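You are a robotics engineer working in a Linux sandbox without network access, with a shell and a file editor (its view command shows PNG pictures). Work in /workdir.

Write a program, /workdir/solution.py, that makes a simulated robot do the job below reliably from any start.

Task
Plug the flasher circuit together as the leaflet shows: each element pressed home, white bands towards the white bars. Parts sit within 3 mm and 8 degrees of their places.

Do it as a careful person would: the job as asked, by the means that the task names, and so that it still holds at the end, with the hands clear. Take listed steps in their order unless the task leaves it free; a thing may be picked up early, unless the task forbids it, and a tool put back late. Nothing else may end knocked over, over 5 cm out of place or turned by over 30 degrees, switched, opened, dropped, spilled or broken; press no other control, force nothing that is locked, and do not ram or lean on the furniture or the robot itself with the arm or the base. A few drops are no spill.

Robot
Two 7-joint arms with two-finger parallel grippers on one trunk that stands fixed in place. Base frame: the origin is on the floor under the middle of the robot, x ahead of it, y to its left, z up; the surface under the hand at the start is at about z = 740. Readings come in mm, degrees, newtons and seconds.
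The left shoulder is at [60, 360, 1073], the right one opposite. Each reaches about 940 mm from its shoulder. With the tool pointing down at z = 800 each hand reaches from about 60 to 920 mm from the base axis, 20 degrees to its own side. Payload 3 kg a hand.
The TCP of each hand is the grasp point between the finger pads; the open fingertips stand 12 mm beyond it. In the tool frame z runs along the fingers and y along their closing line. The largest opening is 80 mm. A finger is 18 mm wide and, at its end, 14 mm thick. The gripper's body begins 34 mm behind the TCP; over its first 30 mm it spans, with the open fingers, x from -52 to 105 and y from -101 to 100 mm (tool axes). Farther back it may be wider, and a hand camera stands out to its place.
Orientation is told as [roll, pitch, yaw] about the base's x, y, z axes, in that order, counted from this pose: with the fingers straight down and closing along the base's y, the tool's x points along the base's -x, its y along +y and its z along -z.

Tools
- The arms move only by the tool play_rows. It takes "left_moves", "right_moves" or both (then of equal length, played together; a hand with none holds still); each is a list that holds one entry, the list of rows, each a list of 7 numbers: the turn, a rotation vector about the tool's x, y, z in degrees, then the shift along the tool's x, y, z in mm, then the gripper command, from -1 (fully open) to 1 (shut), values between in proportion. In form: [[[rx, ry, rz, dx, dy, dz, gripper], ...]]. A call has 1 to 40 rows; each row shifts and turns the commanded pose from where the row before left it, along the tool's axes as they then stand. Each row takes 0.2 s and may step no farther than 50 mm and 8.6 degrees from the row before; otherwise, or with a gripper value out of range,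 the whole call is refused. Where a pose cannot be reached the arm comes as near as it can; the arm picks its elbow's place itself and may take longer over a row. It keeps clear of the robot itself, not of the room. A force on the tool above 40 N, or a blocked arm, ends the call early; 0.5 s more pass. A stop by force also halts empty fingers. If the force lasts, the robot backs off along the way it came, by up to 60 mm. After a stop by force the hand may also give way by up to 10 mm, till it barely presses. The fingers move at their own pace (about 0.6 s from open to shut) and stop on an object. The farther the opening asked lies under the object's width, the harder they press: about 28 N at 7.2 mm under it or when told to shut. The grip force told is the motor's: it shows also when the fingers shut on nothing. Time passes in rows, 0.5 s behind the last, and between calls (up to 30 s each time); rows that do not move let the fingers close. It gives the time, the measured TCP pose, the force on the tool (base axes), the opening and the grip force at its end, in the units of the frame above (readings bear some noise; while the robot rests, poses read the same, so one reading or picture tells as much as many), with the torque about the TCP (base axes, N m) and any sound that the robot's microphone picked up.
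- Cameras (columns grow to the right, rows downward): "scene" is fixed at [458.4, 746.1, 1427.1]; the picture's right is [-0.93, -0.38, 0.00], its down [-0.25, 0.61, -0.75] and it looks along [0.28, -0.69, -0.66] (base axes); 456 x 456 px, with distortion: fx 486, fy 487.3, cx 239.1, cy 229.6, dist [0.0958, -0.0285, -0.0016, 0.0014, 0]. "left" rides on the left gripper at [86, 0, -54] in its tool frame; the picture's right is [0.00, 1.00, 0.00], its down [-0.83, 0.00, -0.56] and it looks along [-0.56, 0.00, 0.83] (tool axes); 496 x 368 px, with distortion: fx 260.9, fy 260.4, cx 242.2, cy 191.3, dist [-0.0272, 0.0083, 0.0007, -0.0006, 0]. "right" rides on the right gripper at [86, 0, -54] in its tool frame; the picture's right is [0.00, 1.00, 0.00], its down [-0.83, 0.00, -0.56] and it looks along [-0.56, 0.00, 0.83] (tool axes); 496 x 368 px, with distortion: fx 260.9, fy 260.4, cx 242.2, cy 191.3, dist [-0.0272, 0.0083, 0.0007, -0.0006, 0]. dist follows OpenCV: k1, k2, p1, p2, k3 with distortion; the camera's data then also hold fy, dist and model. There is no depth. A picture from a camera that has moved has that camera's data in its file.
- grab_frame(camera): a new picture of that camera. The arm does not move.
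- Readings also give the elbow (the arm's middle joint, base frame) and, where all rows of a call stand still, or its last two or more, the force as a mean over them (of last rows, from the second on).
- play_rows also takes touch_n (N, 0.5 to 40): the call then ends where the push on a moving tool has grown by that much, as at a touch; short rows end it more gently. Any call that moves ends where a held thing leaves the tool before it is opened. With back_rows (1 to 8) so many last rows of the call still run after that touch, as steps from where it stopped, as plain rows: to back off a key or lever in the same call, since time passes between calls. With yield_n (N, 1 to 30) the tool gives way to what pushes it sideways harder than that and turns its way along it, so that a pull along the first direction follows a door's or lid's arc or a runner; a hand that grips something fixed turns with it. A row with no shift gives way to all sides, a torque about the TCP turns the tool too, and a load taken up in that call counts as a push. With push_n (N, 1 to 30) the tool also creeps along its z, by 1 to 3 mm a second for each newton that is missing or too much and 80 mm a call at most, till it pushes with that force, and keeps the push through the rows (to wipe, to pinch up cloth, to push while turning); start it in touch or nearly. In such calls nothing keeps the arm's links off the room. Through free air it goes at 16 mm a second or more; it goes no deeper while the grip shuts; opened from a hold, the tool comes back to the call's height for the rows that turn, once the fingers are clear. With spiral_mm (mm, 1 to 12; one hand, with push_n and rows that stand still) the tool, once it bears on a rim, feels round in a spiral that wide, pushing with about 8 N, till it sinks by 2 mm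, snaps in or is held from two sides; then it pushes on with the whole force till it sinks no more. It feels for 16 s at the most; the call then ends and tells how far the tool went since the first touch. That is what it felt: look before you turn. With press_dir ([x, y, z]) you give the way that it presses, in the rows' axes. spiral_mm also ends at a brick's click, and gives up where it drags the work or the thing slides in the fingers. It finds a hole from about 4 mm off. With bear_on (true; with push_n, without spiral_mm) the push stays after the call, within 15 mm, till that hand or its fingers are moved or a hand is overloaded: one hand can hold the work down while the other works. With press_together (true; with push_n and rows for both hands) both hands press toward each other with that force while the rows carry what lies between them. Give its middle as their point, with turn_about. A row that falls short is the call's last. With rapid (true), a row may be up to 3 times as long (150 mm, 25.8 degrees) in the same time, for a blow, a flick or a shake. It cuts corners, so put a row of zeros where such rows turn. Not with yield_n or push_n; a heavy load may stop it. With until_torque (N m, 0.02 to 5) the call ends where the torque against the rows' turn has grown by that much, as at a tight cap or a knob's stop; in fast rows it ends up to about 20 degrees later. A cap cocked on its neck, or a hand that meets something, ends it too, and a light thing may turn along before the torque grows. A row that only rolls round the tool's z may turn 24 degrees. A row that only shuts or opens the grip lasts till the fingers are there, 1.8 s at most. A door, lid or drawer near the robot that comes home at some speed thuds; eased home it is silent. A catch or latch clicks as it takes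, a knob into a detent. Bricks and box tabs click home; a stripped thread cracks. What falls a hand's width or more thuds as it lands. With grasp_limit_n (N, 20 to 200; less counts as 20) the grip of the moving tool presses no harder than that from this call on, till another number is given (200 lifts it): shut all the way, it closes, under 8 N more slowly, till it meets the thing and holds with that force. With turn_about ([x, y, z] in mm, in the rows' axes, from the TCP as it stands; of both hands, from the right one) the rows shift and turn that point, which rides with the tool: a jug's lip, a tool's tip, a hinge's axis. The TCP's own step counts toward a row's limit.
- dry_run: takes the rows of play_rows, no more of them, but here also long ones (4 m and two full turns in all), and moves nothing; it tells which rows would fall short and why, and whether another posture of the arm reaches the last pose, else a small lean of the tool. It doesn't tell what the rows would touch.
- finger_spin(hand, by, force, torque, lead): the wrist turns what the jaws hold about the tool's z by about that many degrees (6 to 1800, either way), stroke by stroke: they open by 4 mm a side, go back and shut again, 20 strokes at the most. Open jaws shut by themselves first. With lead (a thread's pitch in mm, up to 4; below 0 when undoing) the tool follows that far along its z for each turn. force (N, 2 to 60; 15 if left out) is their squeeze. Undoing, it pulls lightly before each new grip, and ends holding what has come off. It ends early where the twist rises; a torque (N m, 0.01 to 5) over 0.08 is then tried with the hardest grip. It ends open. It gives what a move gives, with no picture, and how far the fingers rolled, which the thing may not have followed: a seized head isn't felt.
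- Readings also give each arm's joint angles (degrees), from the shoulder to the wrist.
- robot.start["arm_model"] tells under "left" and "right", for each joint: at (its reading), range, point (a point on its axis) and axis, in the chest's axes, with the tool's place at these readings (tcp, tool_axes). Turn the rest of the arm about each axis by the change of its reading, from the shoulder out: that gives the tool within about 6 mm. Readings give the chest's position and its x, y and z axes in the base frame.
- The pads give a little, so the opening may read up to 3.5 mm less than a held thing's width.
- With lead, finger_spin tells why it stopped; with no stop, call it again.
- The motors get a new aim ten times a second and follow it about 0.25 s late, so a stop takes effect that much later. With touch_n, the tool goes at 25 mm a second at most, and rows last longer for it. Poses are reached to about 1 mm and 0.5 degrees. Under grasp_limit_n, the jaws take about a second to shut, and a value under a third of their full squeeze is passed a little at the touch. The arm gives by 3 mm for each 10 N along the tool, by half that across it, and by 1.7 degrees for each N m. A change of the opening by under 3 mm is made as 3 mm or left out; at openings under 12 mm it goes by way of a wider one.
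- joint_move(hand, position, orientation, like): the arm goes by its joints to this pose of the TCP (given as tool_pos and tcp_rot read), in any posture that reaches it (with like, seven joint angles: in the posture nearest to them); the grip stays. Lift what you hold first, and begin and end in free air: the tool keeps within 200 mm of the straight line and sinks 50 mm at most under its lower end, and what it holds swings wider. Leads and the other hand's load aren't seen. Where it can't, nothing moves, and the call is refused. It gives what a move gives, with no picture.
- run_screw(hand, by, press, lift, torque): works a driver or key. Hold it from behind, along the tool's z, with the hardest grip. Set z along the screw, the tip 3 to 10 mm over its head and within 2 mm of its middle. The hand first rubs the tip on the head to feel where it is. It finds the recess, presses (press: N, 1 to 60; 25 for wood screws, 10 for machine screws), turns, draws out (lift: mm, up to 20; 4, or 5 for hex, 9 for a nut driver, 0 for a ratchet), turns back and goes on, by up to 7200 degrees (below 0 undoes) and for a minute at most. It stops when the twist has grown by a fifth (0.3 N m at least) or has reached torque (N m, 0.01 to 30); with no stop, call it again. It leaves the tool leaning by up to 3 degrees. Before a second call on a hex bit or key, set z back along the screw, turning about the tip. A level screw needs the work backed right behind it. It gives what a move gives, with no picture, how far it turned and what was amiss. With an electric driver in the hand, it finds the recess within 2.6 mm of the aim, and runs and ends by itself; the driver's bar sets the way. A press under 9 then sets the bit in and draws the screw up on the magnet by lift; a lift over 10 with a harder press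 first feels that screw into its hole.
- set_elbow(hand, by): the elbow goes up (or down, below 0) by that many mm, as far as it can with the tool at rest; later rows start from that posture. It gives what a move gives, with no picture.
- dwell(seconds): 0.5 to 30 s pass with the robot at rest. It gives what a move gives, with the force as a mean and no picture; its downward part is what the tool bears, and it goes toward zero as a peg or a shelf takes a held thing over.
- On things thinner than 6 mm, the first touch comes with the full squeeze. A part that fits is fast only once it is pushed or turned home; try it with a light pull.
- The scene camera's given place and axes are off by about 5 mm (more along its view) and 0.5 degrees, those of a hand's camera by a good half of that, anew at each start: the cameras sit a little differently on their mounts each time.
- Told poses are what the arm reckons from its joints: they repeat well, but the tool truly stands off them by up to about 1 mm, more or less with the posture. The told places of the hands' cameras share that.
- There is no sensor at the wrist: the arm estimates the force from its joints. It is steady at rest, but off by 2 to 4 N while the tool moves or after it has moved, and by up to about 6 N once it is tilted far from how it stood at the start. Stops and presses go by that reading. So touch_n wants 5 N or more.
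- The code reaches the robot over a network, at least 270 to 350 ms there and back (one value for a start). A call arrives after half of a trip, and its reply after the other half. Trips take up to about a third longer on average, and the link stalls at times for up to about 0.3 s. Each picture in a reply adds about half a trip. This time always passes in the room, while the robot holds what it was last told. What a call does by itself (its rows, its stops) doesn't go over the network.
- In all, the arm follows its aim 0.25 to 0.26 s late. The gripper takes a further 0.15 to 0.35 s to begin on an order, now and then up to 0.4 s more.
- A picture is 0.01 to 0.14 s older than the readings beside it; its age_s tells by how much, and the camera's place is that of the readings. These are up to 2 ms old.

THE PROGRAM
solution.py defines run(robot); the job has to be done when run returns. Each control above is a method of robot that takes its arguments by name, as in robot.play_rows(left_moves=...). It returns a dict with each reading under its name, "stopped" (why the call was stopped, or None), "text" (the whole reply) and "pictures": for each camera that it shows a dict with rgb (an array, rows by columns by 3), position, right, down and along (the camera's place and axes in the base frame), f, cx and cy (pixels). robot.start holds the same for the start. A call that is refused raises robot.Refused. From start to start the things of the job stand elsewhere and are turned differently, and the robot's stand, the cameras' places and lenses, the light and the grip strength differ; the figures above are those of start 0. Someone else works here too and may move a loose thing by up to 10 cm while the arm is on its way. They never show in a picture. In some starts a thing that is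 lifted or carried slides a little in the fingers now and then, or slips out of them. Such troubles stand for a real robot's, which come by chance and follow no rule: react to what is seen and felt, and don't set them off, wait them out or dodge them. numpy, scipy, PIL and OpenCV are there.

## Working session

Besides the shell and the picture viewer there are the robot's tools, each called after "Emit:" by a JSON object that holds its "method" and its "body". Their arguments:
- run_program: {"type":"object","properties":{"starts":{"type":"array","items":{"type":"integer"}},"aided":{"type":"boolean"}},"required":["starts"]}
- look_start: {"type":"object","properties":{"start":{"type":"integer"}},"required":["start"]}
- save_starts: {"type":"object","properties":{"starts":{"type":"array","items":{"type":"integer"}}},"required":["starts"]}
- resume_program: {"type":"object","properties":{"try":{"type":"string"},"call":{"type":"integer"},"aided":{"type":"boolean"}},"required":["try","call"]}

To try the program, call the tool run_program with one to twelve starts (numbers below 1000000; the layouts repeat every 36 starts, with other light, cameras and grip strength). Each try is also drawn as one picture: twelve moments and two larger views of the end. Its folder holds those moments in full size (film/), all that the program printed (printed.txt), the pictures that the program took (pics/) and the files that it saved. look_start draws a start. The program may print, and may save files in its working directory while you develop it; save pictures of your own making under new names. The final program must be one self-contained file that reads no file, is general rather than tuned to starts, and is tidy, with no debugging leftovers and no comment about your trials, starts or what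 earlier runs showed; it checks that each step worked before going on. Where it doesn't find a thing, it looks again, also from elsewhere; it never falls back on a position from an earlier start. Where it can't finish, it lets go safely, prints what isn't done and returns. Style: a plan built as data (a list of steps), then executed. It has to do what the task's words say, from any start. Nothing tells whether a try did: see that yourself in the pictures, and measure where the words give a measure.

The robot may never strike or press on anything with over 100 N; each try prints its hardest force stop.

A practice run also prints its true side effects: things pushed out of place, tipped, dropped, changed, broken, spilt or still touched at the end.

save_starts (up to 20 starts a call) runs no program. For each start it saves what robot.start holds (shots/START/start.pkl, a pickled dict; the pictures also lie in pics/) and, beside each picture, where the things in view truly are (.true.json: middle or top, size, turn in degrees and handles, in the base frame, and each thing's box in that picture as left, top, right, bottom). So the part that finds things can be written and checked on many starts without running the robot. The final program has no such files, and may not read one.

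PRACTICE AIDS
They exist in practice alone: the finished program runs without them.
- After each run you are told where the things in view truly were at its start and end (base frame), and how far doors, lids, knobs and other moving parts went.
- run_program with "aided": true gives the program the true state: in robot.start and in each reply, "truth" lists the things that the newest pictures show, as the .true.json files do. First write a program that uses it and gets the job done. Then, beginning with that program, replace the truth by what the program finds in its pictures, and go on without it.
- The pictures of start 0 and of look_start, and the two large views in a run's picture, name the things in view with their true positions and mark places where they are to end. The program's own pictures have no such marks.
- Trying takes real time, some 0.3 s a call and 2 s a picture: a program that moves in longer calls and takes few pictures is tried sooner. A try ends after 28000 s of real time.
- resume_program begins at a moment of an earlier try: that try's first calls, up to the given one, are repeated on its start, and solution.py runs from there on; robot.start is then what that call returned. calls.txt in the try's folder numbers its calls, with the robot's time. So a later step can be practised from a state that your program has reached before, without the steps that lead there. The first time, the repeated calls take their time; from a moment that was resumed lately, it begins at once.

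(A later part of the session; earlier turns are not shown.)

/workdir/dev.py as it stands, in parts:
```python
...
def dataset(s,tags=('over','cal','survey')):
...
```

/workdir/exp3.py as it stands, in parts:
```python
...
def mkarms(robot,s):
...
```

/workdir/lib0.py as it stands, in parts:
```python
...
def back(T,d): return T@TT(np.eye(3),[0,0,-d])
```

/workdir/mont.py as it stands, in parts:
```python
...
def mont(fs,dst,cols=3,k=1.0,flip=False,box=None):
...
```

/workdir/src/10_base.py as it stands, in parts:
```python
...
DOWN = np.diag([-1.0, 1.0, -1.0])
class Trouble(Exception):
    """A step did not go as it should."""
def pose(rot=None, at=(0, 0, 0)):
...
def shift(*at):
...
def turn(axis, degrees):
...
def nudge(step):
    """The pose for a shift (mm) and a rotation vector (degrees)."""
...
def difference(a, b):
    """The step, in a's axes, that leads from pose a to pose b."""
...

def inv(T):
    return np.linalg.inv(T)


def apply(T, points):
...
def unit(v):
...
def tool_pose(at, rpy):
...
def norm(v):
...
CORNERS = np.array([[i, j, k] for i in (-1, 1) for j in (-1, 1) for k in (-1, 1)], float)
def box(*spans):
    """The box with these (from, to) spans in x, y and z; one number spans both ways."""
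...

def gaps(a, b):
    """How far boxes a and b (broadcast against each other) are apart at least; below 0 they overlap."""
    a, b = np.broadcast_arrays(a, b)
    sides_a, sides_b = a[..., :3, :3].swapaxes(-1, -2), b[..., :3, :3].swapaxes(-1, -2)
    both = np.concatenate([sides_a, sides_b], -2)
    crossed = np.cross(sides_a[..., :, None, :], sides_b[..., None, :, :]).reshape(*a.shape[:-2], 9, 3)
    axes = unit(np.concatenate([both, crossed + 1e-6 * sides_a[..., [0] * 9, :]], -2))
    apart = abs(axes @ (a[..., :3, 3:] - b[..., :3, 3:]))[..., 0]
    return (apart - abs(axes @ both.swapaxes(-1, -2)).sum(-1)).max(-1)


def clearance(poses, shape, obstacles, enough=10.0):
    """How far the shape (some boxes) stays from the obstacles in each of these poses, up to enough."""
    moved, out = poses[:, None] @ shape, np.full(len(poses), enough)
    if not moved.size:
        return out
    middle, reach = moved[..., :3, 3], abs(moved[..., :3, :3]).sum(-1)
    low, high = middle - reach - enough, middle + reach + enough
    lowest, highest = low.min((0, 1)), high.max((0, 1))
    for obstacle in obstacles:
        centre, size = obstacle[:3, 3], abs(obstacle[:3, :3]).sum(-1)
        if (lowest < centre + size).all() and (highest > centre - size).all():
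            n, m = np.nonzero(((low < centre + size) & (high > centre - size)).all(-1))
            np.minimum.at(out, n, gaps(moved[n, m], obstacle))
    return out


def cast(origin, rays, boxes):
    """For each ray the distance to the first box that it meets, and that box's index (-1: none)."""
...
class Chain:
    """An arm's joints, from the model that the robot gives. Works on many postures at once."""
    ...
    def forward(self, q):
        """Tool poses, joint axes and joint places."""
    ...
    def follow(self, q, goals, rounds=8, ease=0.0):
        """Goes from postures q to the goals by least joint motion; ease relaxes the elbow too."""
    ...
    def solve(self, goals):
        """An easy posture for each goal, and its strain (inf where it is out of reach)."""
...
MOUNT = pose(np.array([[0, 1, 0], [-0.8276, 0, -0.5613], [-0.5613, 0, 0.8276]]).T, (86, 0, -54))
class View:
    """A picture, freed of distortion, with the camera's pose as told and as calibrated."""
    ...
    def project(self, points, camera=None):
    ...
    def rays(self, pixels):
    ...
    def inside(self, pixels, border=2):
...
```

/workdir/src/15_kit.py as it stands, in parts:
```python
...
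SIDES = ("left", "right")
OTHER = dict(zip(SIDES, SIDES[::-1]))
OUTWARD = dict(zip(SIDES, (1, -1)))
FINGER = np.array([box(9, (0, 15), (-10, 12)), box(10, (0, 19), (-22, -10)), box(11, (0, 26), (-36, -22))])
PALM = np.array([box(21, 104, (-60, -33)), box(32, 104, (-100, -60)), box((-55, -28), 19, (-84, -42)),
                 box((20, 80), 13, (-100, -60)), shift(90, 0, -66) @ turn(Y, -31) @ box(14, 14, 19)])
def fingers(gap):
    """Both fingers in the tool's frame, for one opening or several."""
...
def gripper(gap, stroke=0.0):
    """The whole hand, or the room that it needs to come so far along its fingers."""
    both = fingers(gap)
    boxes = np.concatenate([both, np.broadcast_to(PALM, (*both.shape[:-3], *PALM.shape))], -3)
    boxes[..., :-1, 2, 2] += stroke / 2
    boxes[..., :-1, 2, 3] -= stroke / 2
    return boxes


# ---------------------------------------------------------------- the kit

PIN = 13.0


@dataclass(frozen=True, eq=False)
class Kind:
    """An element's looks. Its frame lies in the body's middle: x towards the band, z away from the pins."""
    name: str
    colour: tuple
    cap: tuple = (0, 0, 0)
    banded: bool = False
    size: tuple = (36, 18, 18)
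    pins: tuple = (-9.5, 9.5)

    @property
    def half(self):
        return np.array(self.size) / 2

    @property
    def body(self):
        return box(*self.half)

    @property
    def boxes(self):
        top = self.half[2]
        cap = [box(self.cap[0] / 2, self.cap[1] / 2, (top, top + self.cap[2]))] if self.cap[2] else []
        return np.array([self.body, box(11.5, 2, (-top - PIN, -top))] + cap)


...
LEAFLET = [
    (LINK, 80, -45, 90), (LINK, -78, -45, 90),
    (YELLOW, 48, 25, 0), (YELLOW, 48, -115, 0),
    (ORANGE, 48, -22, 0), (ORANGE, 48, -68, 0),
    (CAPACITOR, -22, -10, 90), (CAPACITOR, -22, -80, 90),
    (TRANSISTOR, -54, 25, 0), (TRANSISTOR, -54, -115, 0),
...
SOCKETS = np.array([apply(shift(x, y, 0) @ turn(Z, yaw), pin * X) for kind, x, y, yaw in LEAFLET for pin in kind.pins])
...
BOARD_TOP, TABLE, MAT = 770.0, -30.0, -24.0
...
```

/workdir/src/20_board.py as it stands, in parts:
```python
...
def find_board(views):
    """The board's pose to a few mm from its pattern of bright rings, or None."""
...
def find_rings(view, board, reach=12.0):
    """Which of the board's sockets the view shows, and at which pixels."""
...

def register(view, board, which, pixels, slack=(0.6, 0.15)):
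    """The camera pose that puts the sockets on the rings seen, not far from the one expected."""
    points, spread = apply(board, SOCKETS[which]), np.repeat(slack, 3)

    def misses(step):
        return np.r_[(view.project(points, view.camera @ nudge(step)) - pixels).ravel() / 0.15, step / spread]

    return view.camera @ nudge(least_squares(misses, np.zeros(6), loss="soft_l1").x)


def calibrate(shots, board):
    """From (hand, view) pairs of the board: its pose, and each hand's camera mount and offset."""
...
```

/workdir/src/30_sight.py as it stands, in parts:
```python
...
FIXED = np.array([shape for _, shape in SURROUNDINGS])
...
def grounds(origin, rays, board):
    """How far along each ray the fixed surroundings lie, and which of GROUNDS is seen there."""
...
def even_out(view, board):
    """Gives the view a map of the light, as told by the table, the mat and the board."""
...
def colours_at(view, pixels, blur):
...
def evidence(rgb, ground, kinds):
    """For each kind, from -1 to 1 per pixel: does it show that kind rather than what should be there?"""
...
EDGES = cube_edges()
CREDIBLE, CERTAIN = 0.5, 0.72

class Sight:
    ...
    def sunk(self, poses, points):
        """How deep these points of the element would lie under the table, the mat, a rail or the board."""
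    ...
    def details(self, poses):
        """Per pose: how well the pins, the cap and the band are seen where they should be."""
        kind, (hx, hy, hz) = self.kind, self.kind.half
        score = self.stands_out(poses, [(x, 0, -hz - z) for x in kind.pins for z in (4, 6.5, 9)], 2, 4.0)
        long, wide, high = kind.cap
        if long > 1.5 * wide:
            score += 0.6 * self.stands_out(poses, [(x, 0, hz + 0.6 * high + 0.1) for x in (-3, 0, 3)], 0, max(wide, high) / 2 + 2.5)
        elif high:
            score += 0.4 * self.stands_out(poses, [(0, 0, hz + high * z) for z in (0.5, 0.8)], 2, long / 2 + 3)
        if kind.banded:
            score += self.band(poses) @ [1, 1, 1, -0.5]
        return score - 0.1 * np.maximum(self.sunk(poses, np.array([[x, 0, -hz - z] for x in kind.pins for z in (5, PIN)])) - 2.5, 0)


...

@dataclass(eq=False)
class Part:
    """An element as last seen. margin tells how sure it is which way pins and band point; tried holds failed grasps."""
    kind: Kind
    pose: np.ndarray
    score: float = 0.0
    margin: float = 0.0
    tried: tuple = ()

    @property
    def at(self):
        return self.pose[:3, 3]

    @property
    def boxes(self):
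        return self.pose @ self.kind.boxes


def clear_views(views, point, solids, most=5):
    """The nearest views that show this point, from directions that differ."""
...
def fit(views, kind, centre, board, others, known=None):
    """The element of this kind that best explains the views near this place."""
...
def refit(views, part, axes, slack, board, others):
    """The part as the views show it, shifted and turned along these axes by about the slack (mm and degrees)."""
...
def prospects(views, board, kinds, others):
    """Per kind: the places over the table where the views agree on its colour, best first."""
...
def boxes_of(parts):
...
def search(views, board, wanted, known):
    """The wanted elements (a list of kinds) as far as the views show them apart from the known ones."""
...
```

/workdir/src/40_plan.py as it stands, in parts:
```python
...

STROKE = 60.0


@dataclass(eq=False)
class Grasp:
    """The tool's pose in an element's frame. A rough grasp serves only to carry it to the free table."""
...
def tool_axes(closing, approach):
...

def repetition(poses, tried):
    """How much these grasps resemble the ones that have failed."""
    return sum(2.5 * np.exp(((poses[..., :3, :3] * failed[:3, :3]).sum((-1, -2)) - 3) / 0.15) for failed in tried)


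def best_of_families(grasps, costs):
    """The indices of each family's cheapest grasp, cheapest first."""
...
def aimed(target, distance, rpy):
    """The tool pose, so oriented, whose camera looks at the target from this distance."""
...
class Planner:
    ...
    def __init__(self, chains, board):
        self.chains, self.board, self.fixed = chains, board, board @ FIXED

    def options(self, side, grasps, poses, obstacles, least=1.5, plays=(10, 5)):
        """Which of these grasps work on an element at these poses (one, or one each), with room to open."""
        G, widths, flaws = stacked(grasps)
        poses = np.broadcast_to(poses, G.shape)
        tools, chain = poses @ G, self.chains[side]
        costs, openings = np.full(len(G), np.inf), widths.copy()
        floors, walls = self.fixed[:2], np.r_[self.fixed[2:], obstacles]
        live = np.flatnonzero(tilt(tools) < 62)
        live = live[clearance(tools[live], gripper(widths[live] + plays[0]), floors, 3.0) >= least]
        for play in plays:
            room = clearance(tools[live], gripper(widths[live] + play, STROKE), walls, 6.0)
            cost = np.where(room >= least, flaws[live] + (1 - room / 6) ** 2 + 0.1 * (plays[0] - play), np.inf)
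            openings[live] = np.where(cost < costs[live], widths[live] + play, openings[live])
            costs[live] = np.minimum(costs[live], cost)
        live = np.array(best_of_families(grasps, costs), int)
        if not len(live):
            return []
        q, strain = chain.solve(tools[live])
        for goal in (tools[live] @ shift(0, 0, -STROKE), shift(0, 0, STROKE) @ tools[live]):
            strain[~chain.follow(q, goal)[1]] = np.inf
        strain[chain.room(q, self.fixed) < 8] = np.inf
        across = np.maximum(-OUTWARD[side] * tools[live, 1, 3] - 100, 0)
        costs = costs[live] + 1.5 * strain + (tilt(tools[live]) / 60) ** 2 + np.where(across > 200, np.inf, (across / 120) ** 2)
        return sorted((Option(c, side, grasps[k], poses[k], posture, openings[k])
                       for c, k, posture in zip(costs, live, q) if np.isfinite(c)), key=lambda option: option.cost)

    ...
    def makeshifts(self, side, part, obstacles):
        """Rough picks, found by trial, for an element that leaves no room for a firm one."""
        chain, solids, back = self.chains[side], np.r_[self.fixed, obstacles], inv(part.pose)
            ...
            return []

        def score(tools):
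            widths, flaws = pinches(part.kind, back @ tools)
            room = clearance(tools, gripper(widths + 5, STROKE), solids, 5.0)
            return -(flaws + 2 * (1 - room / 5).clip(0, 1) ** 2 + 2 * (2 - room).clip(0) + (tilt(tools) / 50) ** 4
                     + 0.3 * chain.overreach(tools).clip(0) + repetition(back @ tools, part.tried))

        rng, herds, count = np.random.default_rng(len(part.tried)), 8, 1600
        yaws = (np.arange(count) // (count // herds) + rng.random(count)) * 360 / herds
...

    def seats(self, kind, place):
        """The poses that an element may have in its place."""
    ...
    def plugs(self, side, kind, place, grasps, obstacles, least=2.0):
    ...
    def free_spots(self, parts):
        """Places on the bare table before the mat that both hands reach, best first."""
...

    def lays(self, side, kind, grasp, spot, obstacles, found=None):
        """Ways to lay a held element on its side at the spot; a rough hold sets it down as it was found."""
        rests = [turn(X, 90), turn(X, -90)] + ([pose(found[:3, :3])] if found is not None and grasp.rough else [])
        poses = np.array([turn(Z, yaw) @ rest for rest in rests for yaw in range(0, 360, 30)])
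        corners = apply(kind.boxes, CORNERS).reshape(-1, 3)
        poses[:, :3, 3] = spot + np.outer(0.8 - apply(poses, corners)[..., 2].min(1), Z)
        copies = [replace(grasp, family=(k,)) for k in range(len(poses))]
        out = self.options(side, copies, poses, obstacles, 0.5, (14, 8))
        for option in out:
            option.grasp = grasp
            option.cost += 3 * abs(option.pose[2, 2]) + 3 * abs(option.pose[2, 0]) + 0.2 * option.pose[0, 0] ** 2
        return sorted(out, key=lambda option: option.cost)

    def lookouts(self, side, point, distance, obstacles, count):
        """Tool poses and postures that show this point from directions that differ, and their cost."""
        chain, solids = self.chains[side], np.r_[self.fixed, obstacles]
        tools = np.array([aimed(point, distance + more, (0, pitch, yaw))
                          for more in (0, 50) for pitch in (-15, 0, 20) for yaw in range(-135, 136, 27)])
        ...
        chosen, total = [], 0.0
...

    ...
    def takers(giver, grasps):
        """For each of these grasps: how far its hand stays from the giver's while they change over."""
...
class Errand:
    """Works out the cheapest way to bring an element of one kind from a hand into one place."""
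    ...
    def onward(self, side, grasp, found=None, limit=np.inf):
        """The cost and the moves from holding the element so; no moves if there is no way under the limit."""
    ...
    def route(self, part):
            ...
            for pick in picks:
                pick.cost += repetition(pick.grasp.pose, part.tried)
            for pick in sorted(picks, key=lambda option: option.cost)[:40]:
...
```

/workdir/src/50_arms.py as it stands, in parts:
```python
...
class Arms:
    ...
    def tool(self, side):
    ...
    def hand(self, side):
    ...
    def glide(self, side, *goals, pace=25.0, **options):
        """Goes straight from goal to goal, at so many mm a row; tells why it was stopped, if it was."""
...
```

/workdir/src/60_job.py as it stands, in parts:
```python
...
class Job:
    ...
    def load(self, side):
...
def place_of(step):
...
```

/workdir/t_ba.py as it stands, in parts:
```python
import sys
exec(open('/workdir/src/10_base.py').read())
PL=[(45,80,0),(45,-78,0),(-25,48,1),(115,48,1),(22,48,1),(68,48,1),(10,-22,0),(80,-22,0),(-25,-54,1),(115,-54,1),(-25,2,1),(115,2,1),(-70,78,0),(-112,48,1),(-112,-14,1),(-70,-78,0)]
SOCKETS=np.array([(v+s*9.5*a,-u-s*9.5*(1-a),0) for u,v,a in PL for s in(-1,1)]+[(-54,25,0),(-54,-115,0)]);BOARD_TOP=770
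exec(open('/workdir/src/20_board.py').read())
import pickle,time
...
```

```bash
cd /workdir; df -h . | tail -1; export OMP_NUM_THREADS=1; cat > rec.py <<'E'
from dev import *
import json
def shots(run):
    "(time, side, file) of each grab"
    calls=[l.split() for l in open(f'/workdir/runs/{run}/calls.txt') if 'grab_frame' in l]
    fs=sorted(glob.glob(f'/workdir/runs/{run}/pics/*png'),key=lambda f:int(f.split('/')[-1].split('_')[0]))
    return [(float(c[1]),f.split('_')[-1][:-4],f) for c,f in zip(calls,fs[len(fs)-len(calls):])]
def getview(s,side,f,gap=40.):
    B,M,A=pickle.load(open(sorted(glob.glob(f'/workdir/runs/*_start{s}/cal.pkl'))[-1],'rb'));st=pickle.load(open(f'/workdir/shots/{s}/start.pkl','rb'))
    p=json.load(open(f[:-3]+'json'));p['rgb']=cv2.imread(f)[:,:,::-1];v=View(p)
    off=View(st['pictures'][side]).camera[:3,3]-(tool_pose(st[side+'_tool_pos'],st[side+'_tcp_rot'])@MOUNT)[:3,3]
    v.tool=shift(A[side]-off)@v.camera@inv(MOUNT);v.camera=v.tool@M[side];v.hands=v.tool@fingers(gap);even_out(v,B);return v,B
E
python - <<'E'
from rec import *
out=[]
for s,ts,kind in ((31,(174,305,225,288),LINK),(31,(1243,1243.7,1228),FUSE),(15,(175,),LINK)):
    S=shots(f'014_start{s}')
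    for t in ts:
        if s==31 and t in(1243,1243.7): c=[x for x in S if 1236<x[0]<1246][int(t>1243.5)-2] if len([x for x in S if 1236<x[0]<1246])>1 else min(S,key=lambda x:abs(x[0]-t))
        else: c=min(S,key=lambda x:abs(x[0]-t))
        v,B=getview(s,c[1],c[2])
        px=np.stack(np.meshgrid(np.arange(496.),np.arange(368.)),-1);d,g=grounds(v.camera[:3,3],v.rays(px),B)
        e=evidence(colours_at(v,px,.7),g,[kind])[0]
        im=np.vstack([v.rgb[:,:,::-1][::-1,::-1][20:260,120:380],cv2.applyColorMap(np.uint8((e+1)*127),cv2.COLORMAP_JET)[::-1,::-1][20:260,120:380]]).copy()
        cv2.putText(im,f'{s} {c[0]}',(2,12),0,.45,(0,0,255));out.append(im)
mont(out,'v/a.png',8,0.85)
E
```

```text
/dev/vda        252G  2.5G   79G   3% /
```

View /workdir/v/a.png

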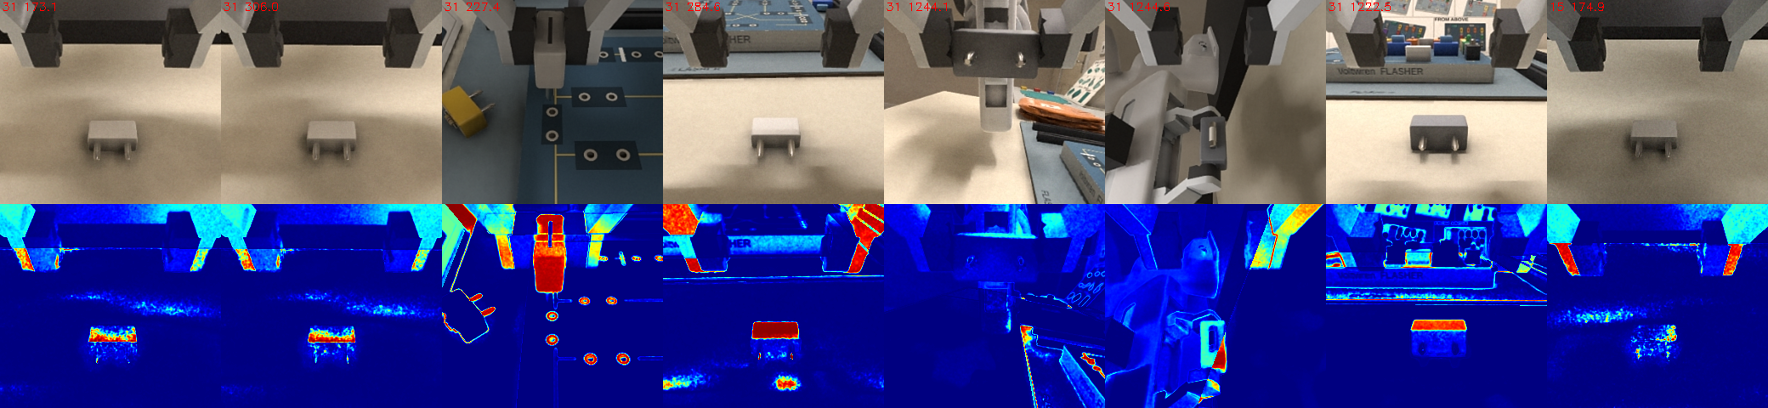

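```bash
cd /workdir; export OMP_NUM_THREADS=1; cat t_search.py; cat > t_stat.py <<'E'
from dev import *
import resource
for s in map(int,sys.argv[1:]):
    B,V,TR,st=dataset(s)
    for v in V: even_out(v,B)
    P=[Part(next(k for k in KINDS if k.name==n),T) for n,T in pickle.load(open(f'/workdir/parts{s}.pkl','rb'))]
    out=[]
    for kind in (LINK,FUSE,TRANSISTOR,DIODE):
        others=[p for p in P if p.kind is not kind]
        for strength,at in prospects(V,B,[kind],boxes_of(others))[kind][:5]:
            if strength<0.6: break
            nb=boxes_of(p for p in others if norm(p.at-at)<120);ch=clear_views(V,at,np.r_[B@FIXED,nb])
            if len(ch)<2 or any(norm((p.at-at)[:2])<15 for p in others): continue
            f=fit(ch,kind,at,B,nb);true=any(p.kind is kind and norm(p.at-f.at)<8 for p in P)
            print(s,kind.name,'TRUE' if true else 'false',f'{strength:.2f} {f.score:.2f} {f.margin:.2f}',apply(inv(B),f.at).round(),flush=True)
print(resource.getrusage(resource.RUSAGE_SELF).ru_maxrss/1024,'MB')
E
(python t_stat.py 0 1 2 3 4 5 10 11 > v/st1.txt 2>&1 &) ; python - <<'E'
from rec import *
import re
for s in (31,15,0):
    S=shots(f'014_start{s}');txt=open(f'runs/014_start{s}/printed.txt').read();step=0;seated=[]
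    for m in re.finditer(r'  plug [\d.]+ t=([\d.]+)\n(?:.*refused.*\n)*  in hand.*\n  plug: rings.* (snap|None) ',txt):
        t=float(m[1]);c=next(x for x in S if x[0]>t)
        if s==0 and t>2100: break
        kind=LEAFLET[step][0];v,B=getview(s,c[1],c[2],kind.size[1])
        which,px=find_rings(v,B,3.0);pts=apply(B,SOCKETS);o=v.camera[:3,3]
        held=(v.tool@box(20,12,(-20,24)))[None]
        sol=np.r_[v.hands,held,boxes_of(seated)]
        rim=pts[:,None]+5*CORNERS[::2]*[1,1,0]
        vis=(v.inside(v.project(rim),8)&(cast(o,unit(rim-o),sol)[0]>norm(rim-o))).all(1)
        mine=np.flatnonzero(norm(SOCKETS-place_of(step)[:3,3])<11)
        print(s,step,m[2],'expected',vis.sum(),'found of them',np.isin(np.flatnonzero(vis),which).sum(),'all',len(which),'| mine',vis[mine].astype(int),np.isin(mine,which).astype(int))
        if m[2]=='snap': seated.append(Part(kind,B@place_of(step)@shift(0,0,kind.half[2])));step+=1
E
```

```text
from t_fit import *
for s in map(int,sys.argv[1:]):
    B,V,T,st=dataset(s);t0=time.time()
    for v in V: even_out(v,B)
    P=search(V,B,[k for k,*_ in LEAFLET],[]);o=[]
    for p in P:
        e=min((truth_err(p,t) for t in T if kind_of(t) is p.kind),key=lambda e:norm(e[0]))
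        if norm(e[0])>2.2 or abs(e[1])>5 or p.score<.72 or p.margin<.1: o.append(f'{p.kind.name} sc{p.score:.2f} m{p.margin:.2f} e{norm(e[0]):.1f} t{e[1]:.0f} {apply(inv(B),p.at).round()}')
    print(s,len(P),f'{time.time()-t0:.0f}s',o,flush=True)
    pickle.dump([(p.kind.name,p.pose) for p in P],open(f'parts{s}.pkl','wb'))
31 0 snap expected 15 found of them 15 all 20 | mine [0 1] [1 1]
31 1 snap expected 18 found of them 18 all 19 | mine [1 0] [1 1]
31 2 snap expected 12 found of them 12 all 12 | mine [1 1] [1 1]
31 3 snap expected 9 found of them 9 all 10 | mine [1 0] [1 1]
31 4 snap expected 5 found of them 5 all 7 | mine [0 0] [0 0]
31 5 snap expected 8 found of them 8 all 13 | mine [0 1] [1 1]
31 6 snap expected 6 found of them 6 all 13 | mine [1 0] [1 1]
31 7 snap expected 4 found of them 4 all 6 | mine [0 1] [1 1]
31 8 snap expected 8 found of them 8 all 9 | mine [0 1 1] [1 1 1]
31 9 snap expected 2 found of them 2 all 4 | mine [1 1 0] [1 1 1]
31 10 snap expected 7 found of them 7 all 9 | mine [0 1] [1 1]
31 11 snap expected 1 found of them 1 all 2 | mine [1 0] [1 1]
31 12 snap expected 4 found of them 4 all 6 | mine [0 1] [1 1]
31 13 snap expected 1 found of them 1 all 2 | mine [0 1] [1 1]
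31 14 snap expected 1 found of them 1 all 1 | mine [0 1] [0 1]
31 15 snap expected 1 found of them 1 all 2 | mine [0 1] [1 1]
15 0 snap expected 21 found of them 20 all 24 | mine [1 0] [1 1]
15 1 snap expected 18 found of them 18 all 19 | mine [1 0] [1 1]
15 2 snap expected 8 found of them 8 all 12 | mine [0 0] [0 0]
15 3 snap expected 4 found of them 4 all 5 | mine [0 0] [0 0]
15 4 snap expected 13 found of them 13 all 15 | mine [1 0] [1 1]
15 5 snap expected 10 found of them 10 all 12 | mine [1 0] [1 1]
15 6 snap expected 7 found of them 7 all 8 | mine [0 1] [1 1]
15 7 snap expected 4 found of them 4 all 6 | mine [0 1] [1 1]
0 0 snap expected 14 found of them 14 all 18 | mine [0 1] [1 1]
0 1 snap expected 14 found of them 14 all 16 | mine [0 1] [1 1]
0 2 snap expected 12 found of them 12 all 13 | mine [1 1] [1 1]
0 3 snap expected 13 found of them 13 all 15 | mine [0 1] [1 1]
0 4 snap expected 12 found of them 12 all 13 | mine [1 0] [1 1]
0 5 snap expected 8 found of them 8 all 13 | mine [0 1] [1 1]
0 6 snap expected 8 found of them 8 all 13 | mine [1 0] [1 1]
0 7 snap expected 7 found of them 6 all 9 | mine [1 0] [1 1]
0 8 snap expected 8 found of them 8 all 9 | mine [1 1 0] [1 1 1]
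0 9 None expected 2 found of them 2 all 4 | mine [1 1 0] [1 1 1]
0 9 snap expected 5 found of them 5 all 7 | mine [0 0 0] [0 0 0]
0 10 None expected 1 found of them 0 all 0 | mine [0 0] [0 0]
```

```bash
cd /workdir; export OMP_NUM_THREADS=1; python t_stat.py 13 14 15 19 25 30 31 34 > v/st2.txt 2>&1; sleep 5; cat v/st1.txt v/st2.txt | python -c "
import sys,collections
d=collections.defaultdict(list)
for l in sys.stdin:
    w=l.split()
    if len(w)<5: print(l.strip());continue
    d[w[1],w[2]].append((float(w[4]),float(w[5]),float(w[3]),w[0],''.join(w[6:])))
for k,v in sorted(d.items()):
    v.sort(key=lambda x:x[0]+.4*min(x[1],1),reverse=k[1]=='false');print(k,len(v));print('   ',*v[:7])
"; grep -h "in hand" runs/014_start15/printed.txt | cut -c11-70 | tr '\n' ';'; grep -h -B3 "None [0-9]" runs/014_start0/printed.txt | head -8 | cut -c1-150
```

```text
175.2890625 MB
181.23046875 MB
('diode', 'TRUE') 16
    (1.04, 0.32, 1.76, '19', '[114.-329.-16.]') (1.05, 0.38, 1.72, '3', '[-34.-315.-14.]') (1.07, 0.39, 1.72, '0', '[37.-306.-14.]') (1.08, 0.39, 1.73, '10', '[3.-252.-14.]') (1.11, 0.4, 1.74, '30', '[56.-335.-14.]') (1.12, 0.45, 1.75, '5', '[82.-315.-15.]') (1.16, 0.43, 1.73, '15', '[107.-309.-15.]')
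('diode', 'false') 22
    (0.12, 0.09, 0.7, '1', '[-47.372.-13.]') (0.09, 0.0, 0.61, '30', '[-63.377.-20.]') (0.04, 0.0, 0.62, '15', '[20.520.21.]') (0.02, 0.01, 0.6, '2', '[11.466.6.]') (0.02, 0.01, 0.67, '10', '[-41.366.-7.]') (-0.0, 0.01, 0.71, '19', '[-21.368.-15.]') (-0.0, 0.01, 0.69, '31', '[-19.368.-14.]')
('fuse', 'TRUE') 21
    (0.57, 0.22, 1.41, '4', '[-30.-161.-15.]') (0.75, 0.24, 1.46, '30', '[-23.-161.-15.]') (0.79, 0.2, 1.55, '2', '[-42.-208.-1.]') (0.76, 0.32, 1.35, '19', '[-24.-200.-1.]') (0.75, 0.44, 1.51, '15', '[-15.-161.-15.]') (0.82, 0.27, 1.38, '11', '[-24.-200.-0.]') (0.83, 0.27, 1.43, '5', '[-9.-187.-1.]')
('fuse', 'false') 59
    (0.26, 0.24, 0.66, '4', '[-133.-381.-13.]') (-0.01, 0.18, 0.81, '1', '[-38.-149.9.]') (-0.02, 0.2, 0.66, '25', '[144.-183.-10.]') (0.01, 0.02, 0.79, '4', '[-45.-162.9.]') (-0.05, 0.14, 0.89, '30', '[-42.-145.16.]') (-0.13, 0.25, 0.84, '19', '[6.151.20.]') (-0.18, 0.36, 0.75, '0', '[-79.69.10.]')
('link', 'TRUE') 31
    (0.56, 0.59, 1.09, '19', '[-176.-251.-24.]') (0.69, 0.58, 1.58, '15', '[174.232.-20.]') (0.73, 0.64, 1.62, '2', '[-285.-267.-19.]') (0.84, 0.47, 1.73, '1', '[-153.119.-18.]') (0.77, 0.66, 1.68, '14', '[154.322.-18.]') (0.69, 0.89, 1.46, '11', '[-164.57.-21.]') (0.95, 0.26, 1.56, '4', '[-4.284.-1.]')
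('link', 'false') 41
    (0.26, 0.86, 0.9, '19', '[9.-378.-19.]') (0.24, 0.86, 0.81, '31', '[31.-378.-19.]') (0.26, 0.78, 0.93, '13', '[93.-377.-19.]') (0.25, 0.58, 0.88, '30', '[14.-376.-6.]') (0.21, 0.66, 0.92, '4', '[86.-371.-4.]') (0.27, 0.49, 0.89, '0', '[-151.-401.-15.]') (0.17, 0.74, 0.92, '31', '[-152.-432.-2.]')
('transistor', 'TRUE') 34
    (0.78, 0.1, 1.69, '10', '[184.-322.-18.]') (0.75, 0.32, 1.16, '30', '[11.-335.-15.]') (0.75, 0.35, 1.1, '34', '[20.211.-1.]') (0.9, 0.14, 1.3, '11', '[120.189.-0.]') (0.87, 0.23, 1.54, '34', '[157.-304.-15.]') (0.96, 0.08, 1.65, '15', '[175.-300.-17.]') (0.89, 0.29, 1.67, '13', '[181.-296.-18.]')
('transistor', 'false') 37
    (0.32, 0.23, 0.87, '4', '[15.278.-8.]') (0.32, 0.04, 0.84, '2', '[-109.275.-15.]') (0.31, 0.01, 0.81, '3', '[-4.275.-14.]') (0.27, 0.04, 0.9, '10', '[52.275.-15.]') (0.27, 0.01, 0.87, '14', '[-5.275.-14.]') (0.26, 0.01, 0.8, '25', '[7.200.-15.]') (0.24, 0.01, 0.88, '5', '[61.-275.-15.]')
 0.37 0.55 [-1.6  0.2 -1.1  0.  -2.4 -0.3]; 0.51 0.30 [ 2.7  0.2 -1.2  0.  -1.  -0.2]; 0.45 0.45 [0.1 0.1 1.  0.4 2.1 0.5]; 0.38 0.47 [ 2.2  0.3 -0.5  1.   1.4 -0.3]; 0.48 0.12 [ 2.2  0.1 -1.6  0.5 -1.6 -0.1]; 1.19 0.48 [ 0.9 -0.3 -0.1  0.6 -5.2  0.7]; 1.05 -0.19 [ 3.1 -0.2 -2.3 -0.2 -3.6  0.1]; 1.13 0.55 [ 0.6  0.   0.9  0.1 -5.4  0. ]; 1.07 -0.00 [ 2.7  0.1 -2.1  0.5 -3.4 -0.3]; 0.62 -0.03 [ 5.5  0.1 -3.4  0.3 -6.7  0. ]; 0.89 0.42 [-0.1  0.4  0.7 -0.4 -2.3 -0. ]; 1.09 0.70 [-0.8  0.4  0.   0.7  1.7 -0. ]; 0.59 0.16 [ 5.5 -0.1 -4.2 -0.1 -6.9  0.1]; 1.01 0.39 [-1.4  0.3  0.8 -0.2  2.3  0. ]; 0.66 0.14 [ 3.4  0.1 -2.9  0.5 -2.4 -0.6]; 0.70 0.49 [ 0.8  0.4  0.5  0.7 -5.4 -0.3]; 0.77 -0.05 [ 1.6  0.1 -4.   0.1 -2.9 -0.2]; 0.20 -0.03 [ 1.5 -0.5 -0.4  0.1 -9.7 -0.5];  in hand: 0.82 0.54 [-1.4  0.1  1.   0.2  2.7 -0.1]
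  plug 0.1 t=1078.8
  in hand: 0.50 -0.33 [ 6.7  0.  -4.2 -0.1 -6.2 -0.3]
  plug: rings 4 [0.6 0.  0. ] from [-0.3 -0.1 15.2] to [-3.7  1.2  7.3] None 1105.6 None
--
  in hand: 1.26 0.55 [-1.  -0.   0.8  0.3  4.2 -0.5]
  plug 0.1 t=1768.3
  in hand: 0.68 0.07 [ 3.9 -0.  -2.1  0.5 -4.7 -0.2]
```

```bash
cd /workdir; awk '$2>228 && $2<239' runs/014_start31/calls.txt | tr '\n' ';'; cat > exp4.py <<'E'
from exp3 import *
def run(robot):
    arms=mkarms(robot,31);side='left';T=arms.tool(side);print(T[:3,3],arms.gap(side),arms.state['left_wrist_force'])
    for up in (2,4,6,8,10,13,16,20,30):
        st=arms.glide(side,shift(0,0,up)@T,pace=2);r=robot.dwell(seconds=.5)
        print(up,(arms.tool(side)-T)[:3,3].round(1),r['left_wrist_force'],arms.gap(side),arms.state.get('heard'),st)
    robot.grab_frame(camera='scene');print('='*1500)
E
cat > solution.py <<'E'
import sys;sys.path.insert(0,'/workdir')
from exp4 import run
E
```

```text
110 229.3 s play_rows;111 230.4 s play_rows;112 236.4 s play_rows;113 237.9 s play_rows;
```

Emit:
{"method": "resume_program", "body": {"try": "014_start31", "call": 112}}

```text
start 31: the program ran to its end; ended at 259 s after 19 calls; force stops 0; side effects: fl link1 is still touched; picture: runs/017_start31/film.png
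truly, at the start (base frame, mm): supply block middle [846.0, 306.0, 758.0], turned -143.0 degrees; fuse element middle [745.0, -132.0, 766.0], turned 127.0 degrees; key element middle [564.0, 297.0, 755.0], turned 3.0 degrees; diode element middle [795.0, -253.0, 755.0], turned -21.0 degrees; small resistor element middle [604.0, 384.0, 755.0], turned -81.0 degrees; small resistor element middle [844.0, 4.0, 755.0], turned -142.0 degrees; large resistor element middle [843.0, 213.0, 755.0], turned 149.0 degrees; large resistor element middle [729.0, -253.0, 755.0], turned -48.0 degrees; red lamp element middle [585.0, -235.0, 755.0], turned 31.0 degrees; green lamp element middle [711.0, 240.0, 755.0], turned -122.0 degrees; capacitor element middle [724.0, 383.0, 755.0], turned 18.0 degrees; capacitor element middle [805.0, -96.0, 755.0], turned -99.0 degrees; transistor element middle [835.0, -189.0, 767.0], turned 177.0 degrees; transistor element middle [788.0, 246.0, 755.0], turned -94.0 degrees; link plug middle [692.0, 319.0, 752.0], turned 170.0 degrees; link plug middle [577.0, -99.0, 752.0], turned -75.0 degrees
truly, at the end (base frame, mm): supply block middle [846.0, 306.0, 758.0], turned -143.0 degrees; fuse element middle [745.0, -132.0, 766.0], turned 127.0 degrees; key element middle [564.0, 297.0, 755.0], turned 3.0 degrees; diode element middle [795.0, -253.0, 755.0], turned -21.0 degrees; small resistor element middle [604.0, 384.0, 755.0], turned -91.0 degrees; small resistor element middle [844.0, 4.0, 755.0], turned -149.0 degrees; large resistor element middle [843.0, 213.0, 755.0], turned 152.0 degrees; large resistor element middle [729.0, -253.0, 755.0], turned -48.0 degrees; red lamp element middle [585.0, -235.0, 755.0], turned 50.0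 degrees; green lamp element middle [711.0, 240.0, 755.0], turned -138.0 degrees; capacitor element middle [725.0, 383.0, 755.0], turned 18.0 degrees; capacitor element middle [805.0, -96.0, 755.0], turned -99.0 degrees; transistor element middle [789.0, 246.0, 755.0], turned -121.0 degrees; link plug middle [783.0, 29.0, 799.0], turned 90.0 degrees; link plug middle [577.0, -99.0, 752.0], turned -75.0 degrees; flasher plug board middle [705.0, 73.0, 772.0], turned -89.0 degrees
[780.11  30.41 790.24] 11.1 [-0.7, 0.7, -0.5]
2 [0. 0. 0.] [-2.1, 2.2, -0.4] 11.1 None None
4 [-0.1  0.   0.5] [-2.6, 0.4, -3.1] 11.1 None None
6 [-0.4 -0.4  1.8] [-3.9, 1.6, -4.1] 11.1 None None
8 [-0.6 -0.1  3.8] [-3.2, 0.9, -4.4] 11.1 None None
10 [ 0.  -0.2  6.2] [-1.6, 0.7, -5.1] 11.1 None None
13 [-0.1 -0.2  8.5] [-2.9, -0.2, -6.7] 11.1 None None
16 [ 0.5 -0.2 12.3] [-3.1, 0.7, -6.8] 11.2 None None
20 [ 0.6 -0.1 15.8] [-2.2, 1.5, -6.5] 11.3 None None
30 [ 1.  -0.7 26.9] [-1.9, 0.8, -6.2] 11.7 None None
==========================================================================================================================================================================================================================================================================================================================================================================================================================================================================================================================================================================================================================================================================================================================================================================================================================================================================================================================================================================================================================================================================================================================================================================================================================================================================================================================================================================================================================================================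==================================================================================================
```

```bash
cd /workdir; cat $(ls -d runs/017*)/printed.txt | cut -c1-200
```

```text
[780.11  30.41 790.24] 11.1 [-0.7, 0.7, -0.5]
2 [0. 0. 0.] [-2.1, 2.2, -0.4] 11.1 None None
4 [-0.1  0.   0.5] [-2.6, 0.4, -3.1] 11.1 None None
6 [-0.4 -0.4  1.8] [-3.9, 1.6, -4.1] 11.1 None None
8 [-0.6 -0.1  3.8] [-3.2, 0.9, -4.4] 11.1 None None
10 [ 0.  -0.2  6.2] [-1.6, 0.7, -5.1] 11.1 None None
13 [-0.1 -0.2  8.5] [-2.9, -0.2, -6.7] 11.1 None None
16 [ 0.5 -0.2 12.3] [-3.1, 0.7, -6.8] 11.2 None None
20 [ 0.6 -0.1 15.8] [-2.2, 1.5, -6.5] 11.3 None None
30 [ 1.  -0.7 26.9] [-1.9, 0.8, -6.2] 11.7 None None
========================================================================================================================================================================================================
```

```bash
cd /workdir; cp -r src src_014; python - <<'E'
import re
def sub(f,a,b,n=1):
    s=open(f).read();assert s.count(a)>=1,(f,a);assert n==0 or s.count(a)==n,(f,a,s.count(a));open(f,'w').write(s.replace(a,b))
k='src/15_kit.py'
sub(k,'''OUTWARD = dict(zip(SIDES, (1, -1)))
''','''OUTWARD = dict(zip(SIDES, (1, -1)))
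STROKE = 60.0
''')
sub(k,'''    return boxes


# ---------------------------------------------------------------- the kit''','''    return boxes


def bite(gap):
    """The room that the hand needs to come round a thing and to shut on it."""
    boxes = gripper(gap, STROKE)
    for tip, sign in ((0, 1), (len(FINGER), -1)):
        boxes[..., tip, 1, 1] += sign * gap / 4
        boxes[..., tip, 1, 3] -= sign * gap / 4
    return boxes


# ---------------------------------------------------------------- the kit''')
p='src/40_plan.py'
sub(p,'''STROKE = 60.0


@dataclass(eq=False)
class Grasp''','''@dataclass(eq=False)
class Grasp''')
sub(p,'''def repetition(poses, tried):
    """How much these grasps resemble the ones that have failed."""
    return sum(2.5 * np.exp(((poses[..., :3, :3] * failed[:3, :3]).sum((-1, -2)) - 3) / 0.15) for failed in tried)


''','')
sub(p,'''        self.chains, self.board, self.fixed = chains, board, board @ FIXED
''','''        self.chains, self.board, self.fixed = chains, board, board @ FIXED
        self.tried = []

    def repetition(self, tools):
        """How much picks at these tool poses resemble the ones that have led nowhere."""
        return sum(2.5 * np.exp(((tools[..., :3, :3] * tool[:3, :3]).sum((-1, -2)) - 3) / 0.15) * (norm((tools - tool)[..., :3, 3]) < 40)
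                   for tool in self.tried)
''')
sub(p,'gripper(widths[live] + play, STROKE), walls','bite(widths[live] + play), walls')
sub(p,'gripper(widths + 5, STROKE), solids','bite(widths + 5), solids')
sub(p,'repetition(back @ tools, part.tried))','self.repetition(tools))')
sub(p,'default_rng(len(part.tried))','default_rng(len(self.tried))')
sub(p,'pick.cost += repetition(pick.grasp.pose, part.tried)','pick.cost += self.planner.repetition(pick.pose @ pick.grasp.pose)')
s=open(p).read();a=s.index('    def lays(');b=s.index('    def lookouts(')
s=s[:a]+'''    def lays(self, side, kind, grasp, spot, obstacles, found=None):
        """Ways to lay a held element on its side at the spot; a rough hold may also set it down as it was found, or anyhow."""
        rests = [turn(X, 90), turn(X, -90)]
        if grasp.rough:
            rests += [pose(DOWN @ grasp.pose[:3, :3].T)] + ([] if found is None else [pose(found[:3, :3])])
        poses = np.array([turn(Z, yaw) @ rest for rest in rests for yaw in range(0, 360, 30)])
        heights = 0.8 - lowest(poses, kind.boxes)
        drops = np.maximum(1.5 - lowest(poses @ grasp.pose, gripper(grasp.width + 14)) - heights, 0) * grasp.rough
        poses[:, :3, 3] = spot + np.outer(heights + drops, Z)
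        copies = [replace(grasp, family=(k,)) for k in range(len(poses))]
        out = self.options(side, copies, poses, obstacles, 0.5, (14, 8))
        for option in out:
            option.cost += 3 * abs(option.pose[2, [0, 2]]).sum() + 0.2 * option.pose[0, 0] ** 2 + drops[option.grasp.family]
            option.grasp = grasp
        return sorted(out, key=lambda option: option.cost)

'''+s[b:]
open(p,'w').write(s)
sub('src/10_base.py','''def gaps(a, b):''','''def lowest(poses, shape):
    """The height of the lowest corner of the shape (some boxes) in these poses."""
    return apply(poses, apply(shape, CORNERS).reshape(-1, 3))[..., 2].min(-1)


def gaps(a, b):''')
sub('src/10_base.py','''    lowest, highest = low.min((0, 1)), high.max((0, 1))''','''    least, most = low.min((0, 1)), high.max((0, 1))''')
sub('src/10_base.py','''(lowest < centre + size).all() and (highest > centre - size).all()''','''(least < centre + size).all() and (most > centre - size).all()''')
sub('src/10_base.py','''def inv(T):''','''def within(a, b, mm, degrees):
    """Are these poses no farther apart than that?"""
    step = difference(a, b)
    return norm(step[:3]) < mm and norm(step[3:]) < degrees


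def inv(T):''')
g='src/30_sight.py'
sub(g,'CREDIBLE, CERTAIN = 0.5, 0.72','CREDIBLE, CERTAIN = 0.42, 0.72')
sub(g,'''        return score - 0.1 * np.maximum(self.sunk(poses, np.array([[x, 0, -hz - z] for x in kind.pins for z in (5, PIN)])) - 2.5, 0)''',
'''        pins = np.array([[x, 0, -hz - z] for x in kind.pins for z in (5, PIN)])
        plugged = (norm(apply(inv(self.board) @ poses, pins)[:, :, None, :2] - SOCKETS[:, :2]).min(-1) < 5).all(1)
        return score - 0.1 * np.maximum(self.sunk(poses, pins) - 2.5, 0) * ~plugged''')
sub(g,'''    """An element as last seen. margin tells how sure it is which way pins and band point; tried holds failed grasps."""''',
'''    """An element as last seen: score tells how well its shape fitted, margin how sure it is which way pins and band point."""''')
sub(g,'''    tried: tuple = ()

''','''
    @property
    def trust(self):
        return self.score + 0.4 * np.clip(self.margin, 0, 1)

''')
sub('src/20_board.py','''def register(view''','''def rings_due(view, board, solids):
    """Which of the board's sockets the view should show, past these solids."""
    eye, rims = view.camera[:3, 3], apply(board, SOCKETS[:, None] + 5 * CORNERS[::2] * [1, 1, 0])
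    free = cast(eye, unit(rims - eye), np.r_[view.hands, solids])[0] > norm(rims - eye)
    return np.flatnonzero((free & view.inside(view.project(rims), 8)).all(1))


def register(view''')
E
cat > src/50_arms.py <<'E'


# ---------------------------------------------------------------- moving the arms

class Arms:
    """The robot's controls, in calibrated poses."""
    DETOURS = ((0, 0), (60, 0), (0, 60), (60, 60), (130, 0), (0, 130), (130, 130))

    def __init__(self, robot):
        self.robot, self.state = robot, robot.start
        self.chains = {side: Chain(robot.start, side) for side in SIDES}
        self.aims = {side: self.told(side) for side in SIDES}
        self.openings = dict.fromkeys(SIDES, 80.0)
        self.mounts, self.offsets = dict.fromkeys(SIDES, MOUNT), dict.fromkeys(SIDES, np.zeros(3))
        self.lens_shifts = {side: robot.start["pictures"][side]["position"] - (self.told(side) @ MOUNT)[:3, 3] for side in SIDES}

    def told(self, side):
        return tool_pose(self.state[side + "_tool_pos"], self.state[side + "_tcp_rot"])

    def tool(self, side):
        return shift(self.offsets[side]) @ self.told(side)

    def joints(self, side):
        return np.radians(self.state[side + "_joint angles"])

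    def gap(self, side):
        return self.state[side + "_finger_gap"]

    def hand(self, side):
        return self.tool(side) @ gripper(self.gap(side))

    def look(self, side):
        view = View(self.robot.grab_frame(camera=side)["pictures"][side])
        view.tool = shift(self.offsets[side] - self.lens_shifts[side]) @ view.camera @ inv(MOUNT)
        view.camera = view.tool @ self.mounts[side]
        view.hands = np.r_[view.tool @ fingers(self.gap(side)), self.hand(OTHER[side])]
        return view

    def play(self, side, steps, **options):
        """Plays rows (shift, then turn); tells why they were stopped, if they were."""
        rows = [[*map(float, step[3:]), *map(float, step[:3]), 1 - self.openings[side] / 40] for step in steps]
        try:
            self.state = self.robot.play_rows(**{side + "_moves": [rows]}, **options)
        except self.robot.Refused as refusal:
            raise Trouble(f"the {side} arm refused its rows: {refusal}") from None
        for step in steps:
            self.aims[side] = self.aims[side] @ nudge(step)
        if self.state["stopped"] or "push_n" in options or not within(self.aims[side], self.told(side), 6, 4):
            self.aims[side] = self.told(side)
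        return self.state["stopped"]

    def glide(self, side, *goals, pace=25.0, **options):
        """Goes straight from goal to goal, at so many mm a row; tells why it was stopped, if it was."""
        steps, at = [], self.aims[side]
        for goal in goals:
            whole = difference(at, shift(-self.offsets[side]) @ goal)
            count = int(max(norm(whole[:3]) / pace, norm(whole[3:]) / 6)) + 1
            poses = [at @ nudge(whole * k / count) for k in range(count + 1)]
            steps += [difference(a, b) for a, b in zip(poses, poses[1:])]
            at = poses[-1]
        for first in range(0, len(steps), 40):
            if self.play(side, steps[first:first + 40], **options):
                break
        return self.state["stopped"]

    def grip(self, side, opening):
        """Brings the fingers to this opening, or shuts them; gives the gap then read."""
        if opening and 1 < abs(opening - self.gap(side)) < 3.5:
            self.grip(side, opening + (8 if opening < 72 else -8))
        if not opening or abs(opening - self.gap(side)) > 1:
            self.openings[side] = float(opening)
            self.play(side, [np.zeros(6)])
        return self.gap(side)

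    def swing(self, side, goal, q, splits=3):
        """Goes by the joints, in shorter legs if the robot finds no way for the whole; tells whether it got there."""
        aim = shift(-self.offsets[side]) @ goal
        rpy = Rotation.from_matrix(aim[:3, :3] @ DOWN).as_euler("xyz", degrees=True)
        try:
            self.state = self.robot.joint_move(hand=side, position=aim[:3, 3].tolist(), orientation=rpy.tolist(),
                                               like=np.degrees(q).tolist())
        except self.robot.Refused:
            if not splits:
                return False
            halfway = (self.joints(side) + q) / 2
            return (self.swing(side, self.chains[side].forward(halfway[None])[0][0], halfway, splits - 1)
                    and self.swing(side, goal, q, splits - 1))
        self.aims[side] = self.told(side) if self.state["stopped"] else aim
        if self.state["stopped"]:
            raise Trouble(f"the {side} arm was stopped on its way: {self.state['stopped']}")
        return True

    def passable(self, side, start, end, shape, solids, margin):
        """Do the hand's shape and the arm stay clear between these postures, without swinging wide?"""
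        chain, q = self.chains[side], np.linspace(start, end, 40)
        tools = chain.forward(q)[0]
        at = tools[:, :3, 3]
        way = np.cumsum(np.r_[0, norm(np.diff(apply(tools, 60 * np.eye(3)), axis=0)).max(1)])
        if norm(np.cross(at - at[0], unit(at[-1] - at[0]))).max() > 220:
            return False
        return all((room >= np.minimum(margin, np.minimum(room[0] + 0.1 * way, room[-1] + 0.1 * (way[-1] - way))) - 2).all()
                   for room in (clearance(tools, shape, solids, margin), chain.room(q, solids)))

    def raised(self, side, tool, q, height):
        """A pose and posture above these, and nearer to the shoulder if the arm is stretched; none if out of reach."""
        chain = self.chains[side]
        inward = chain.points[0] - tool[:3, 3]
        tool = shift(height * (Z + 0.5 * unit(inward * [1, 1, 0]) * (norm(inward) > 650))) @ tool
        q, reached = chain.follow(q[None], tool[None])
        return [(tool, q[0])] if height and reached[0] else []

    def travel(self, side, goal, q, solids, load=()):
        """Goes to this pose and posture through free air, by way of higher poses where need be."""
        if within(self.tool(side), goal, 1.5, 1):
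            return
        shape, refusals = np.r_[gripper(self.gap(side)), np.reshape(load, (-1, 4, 4))], 0
        hubs = np.array([tool_pose((500, y * OUTWARD[side], z), (0, 0, 0)) for y, z in ((200, 940), (330, 1040))])
        middles = [[]] + [[hub] for hub in zip(hubs, self.chains[side].solve(hubs)[0])]
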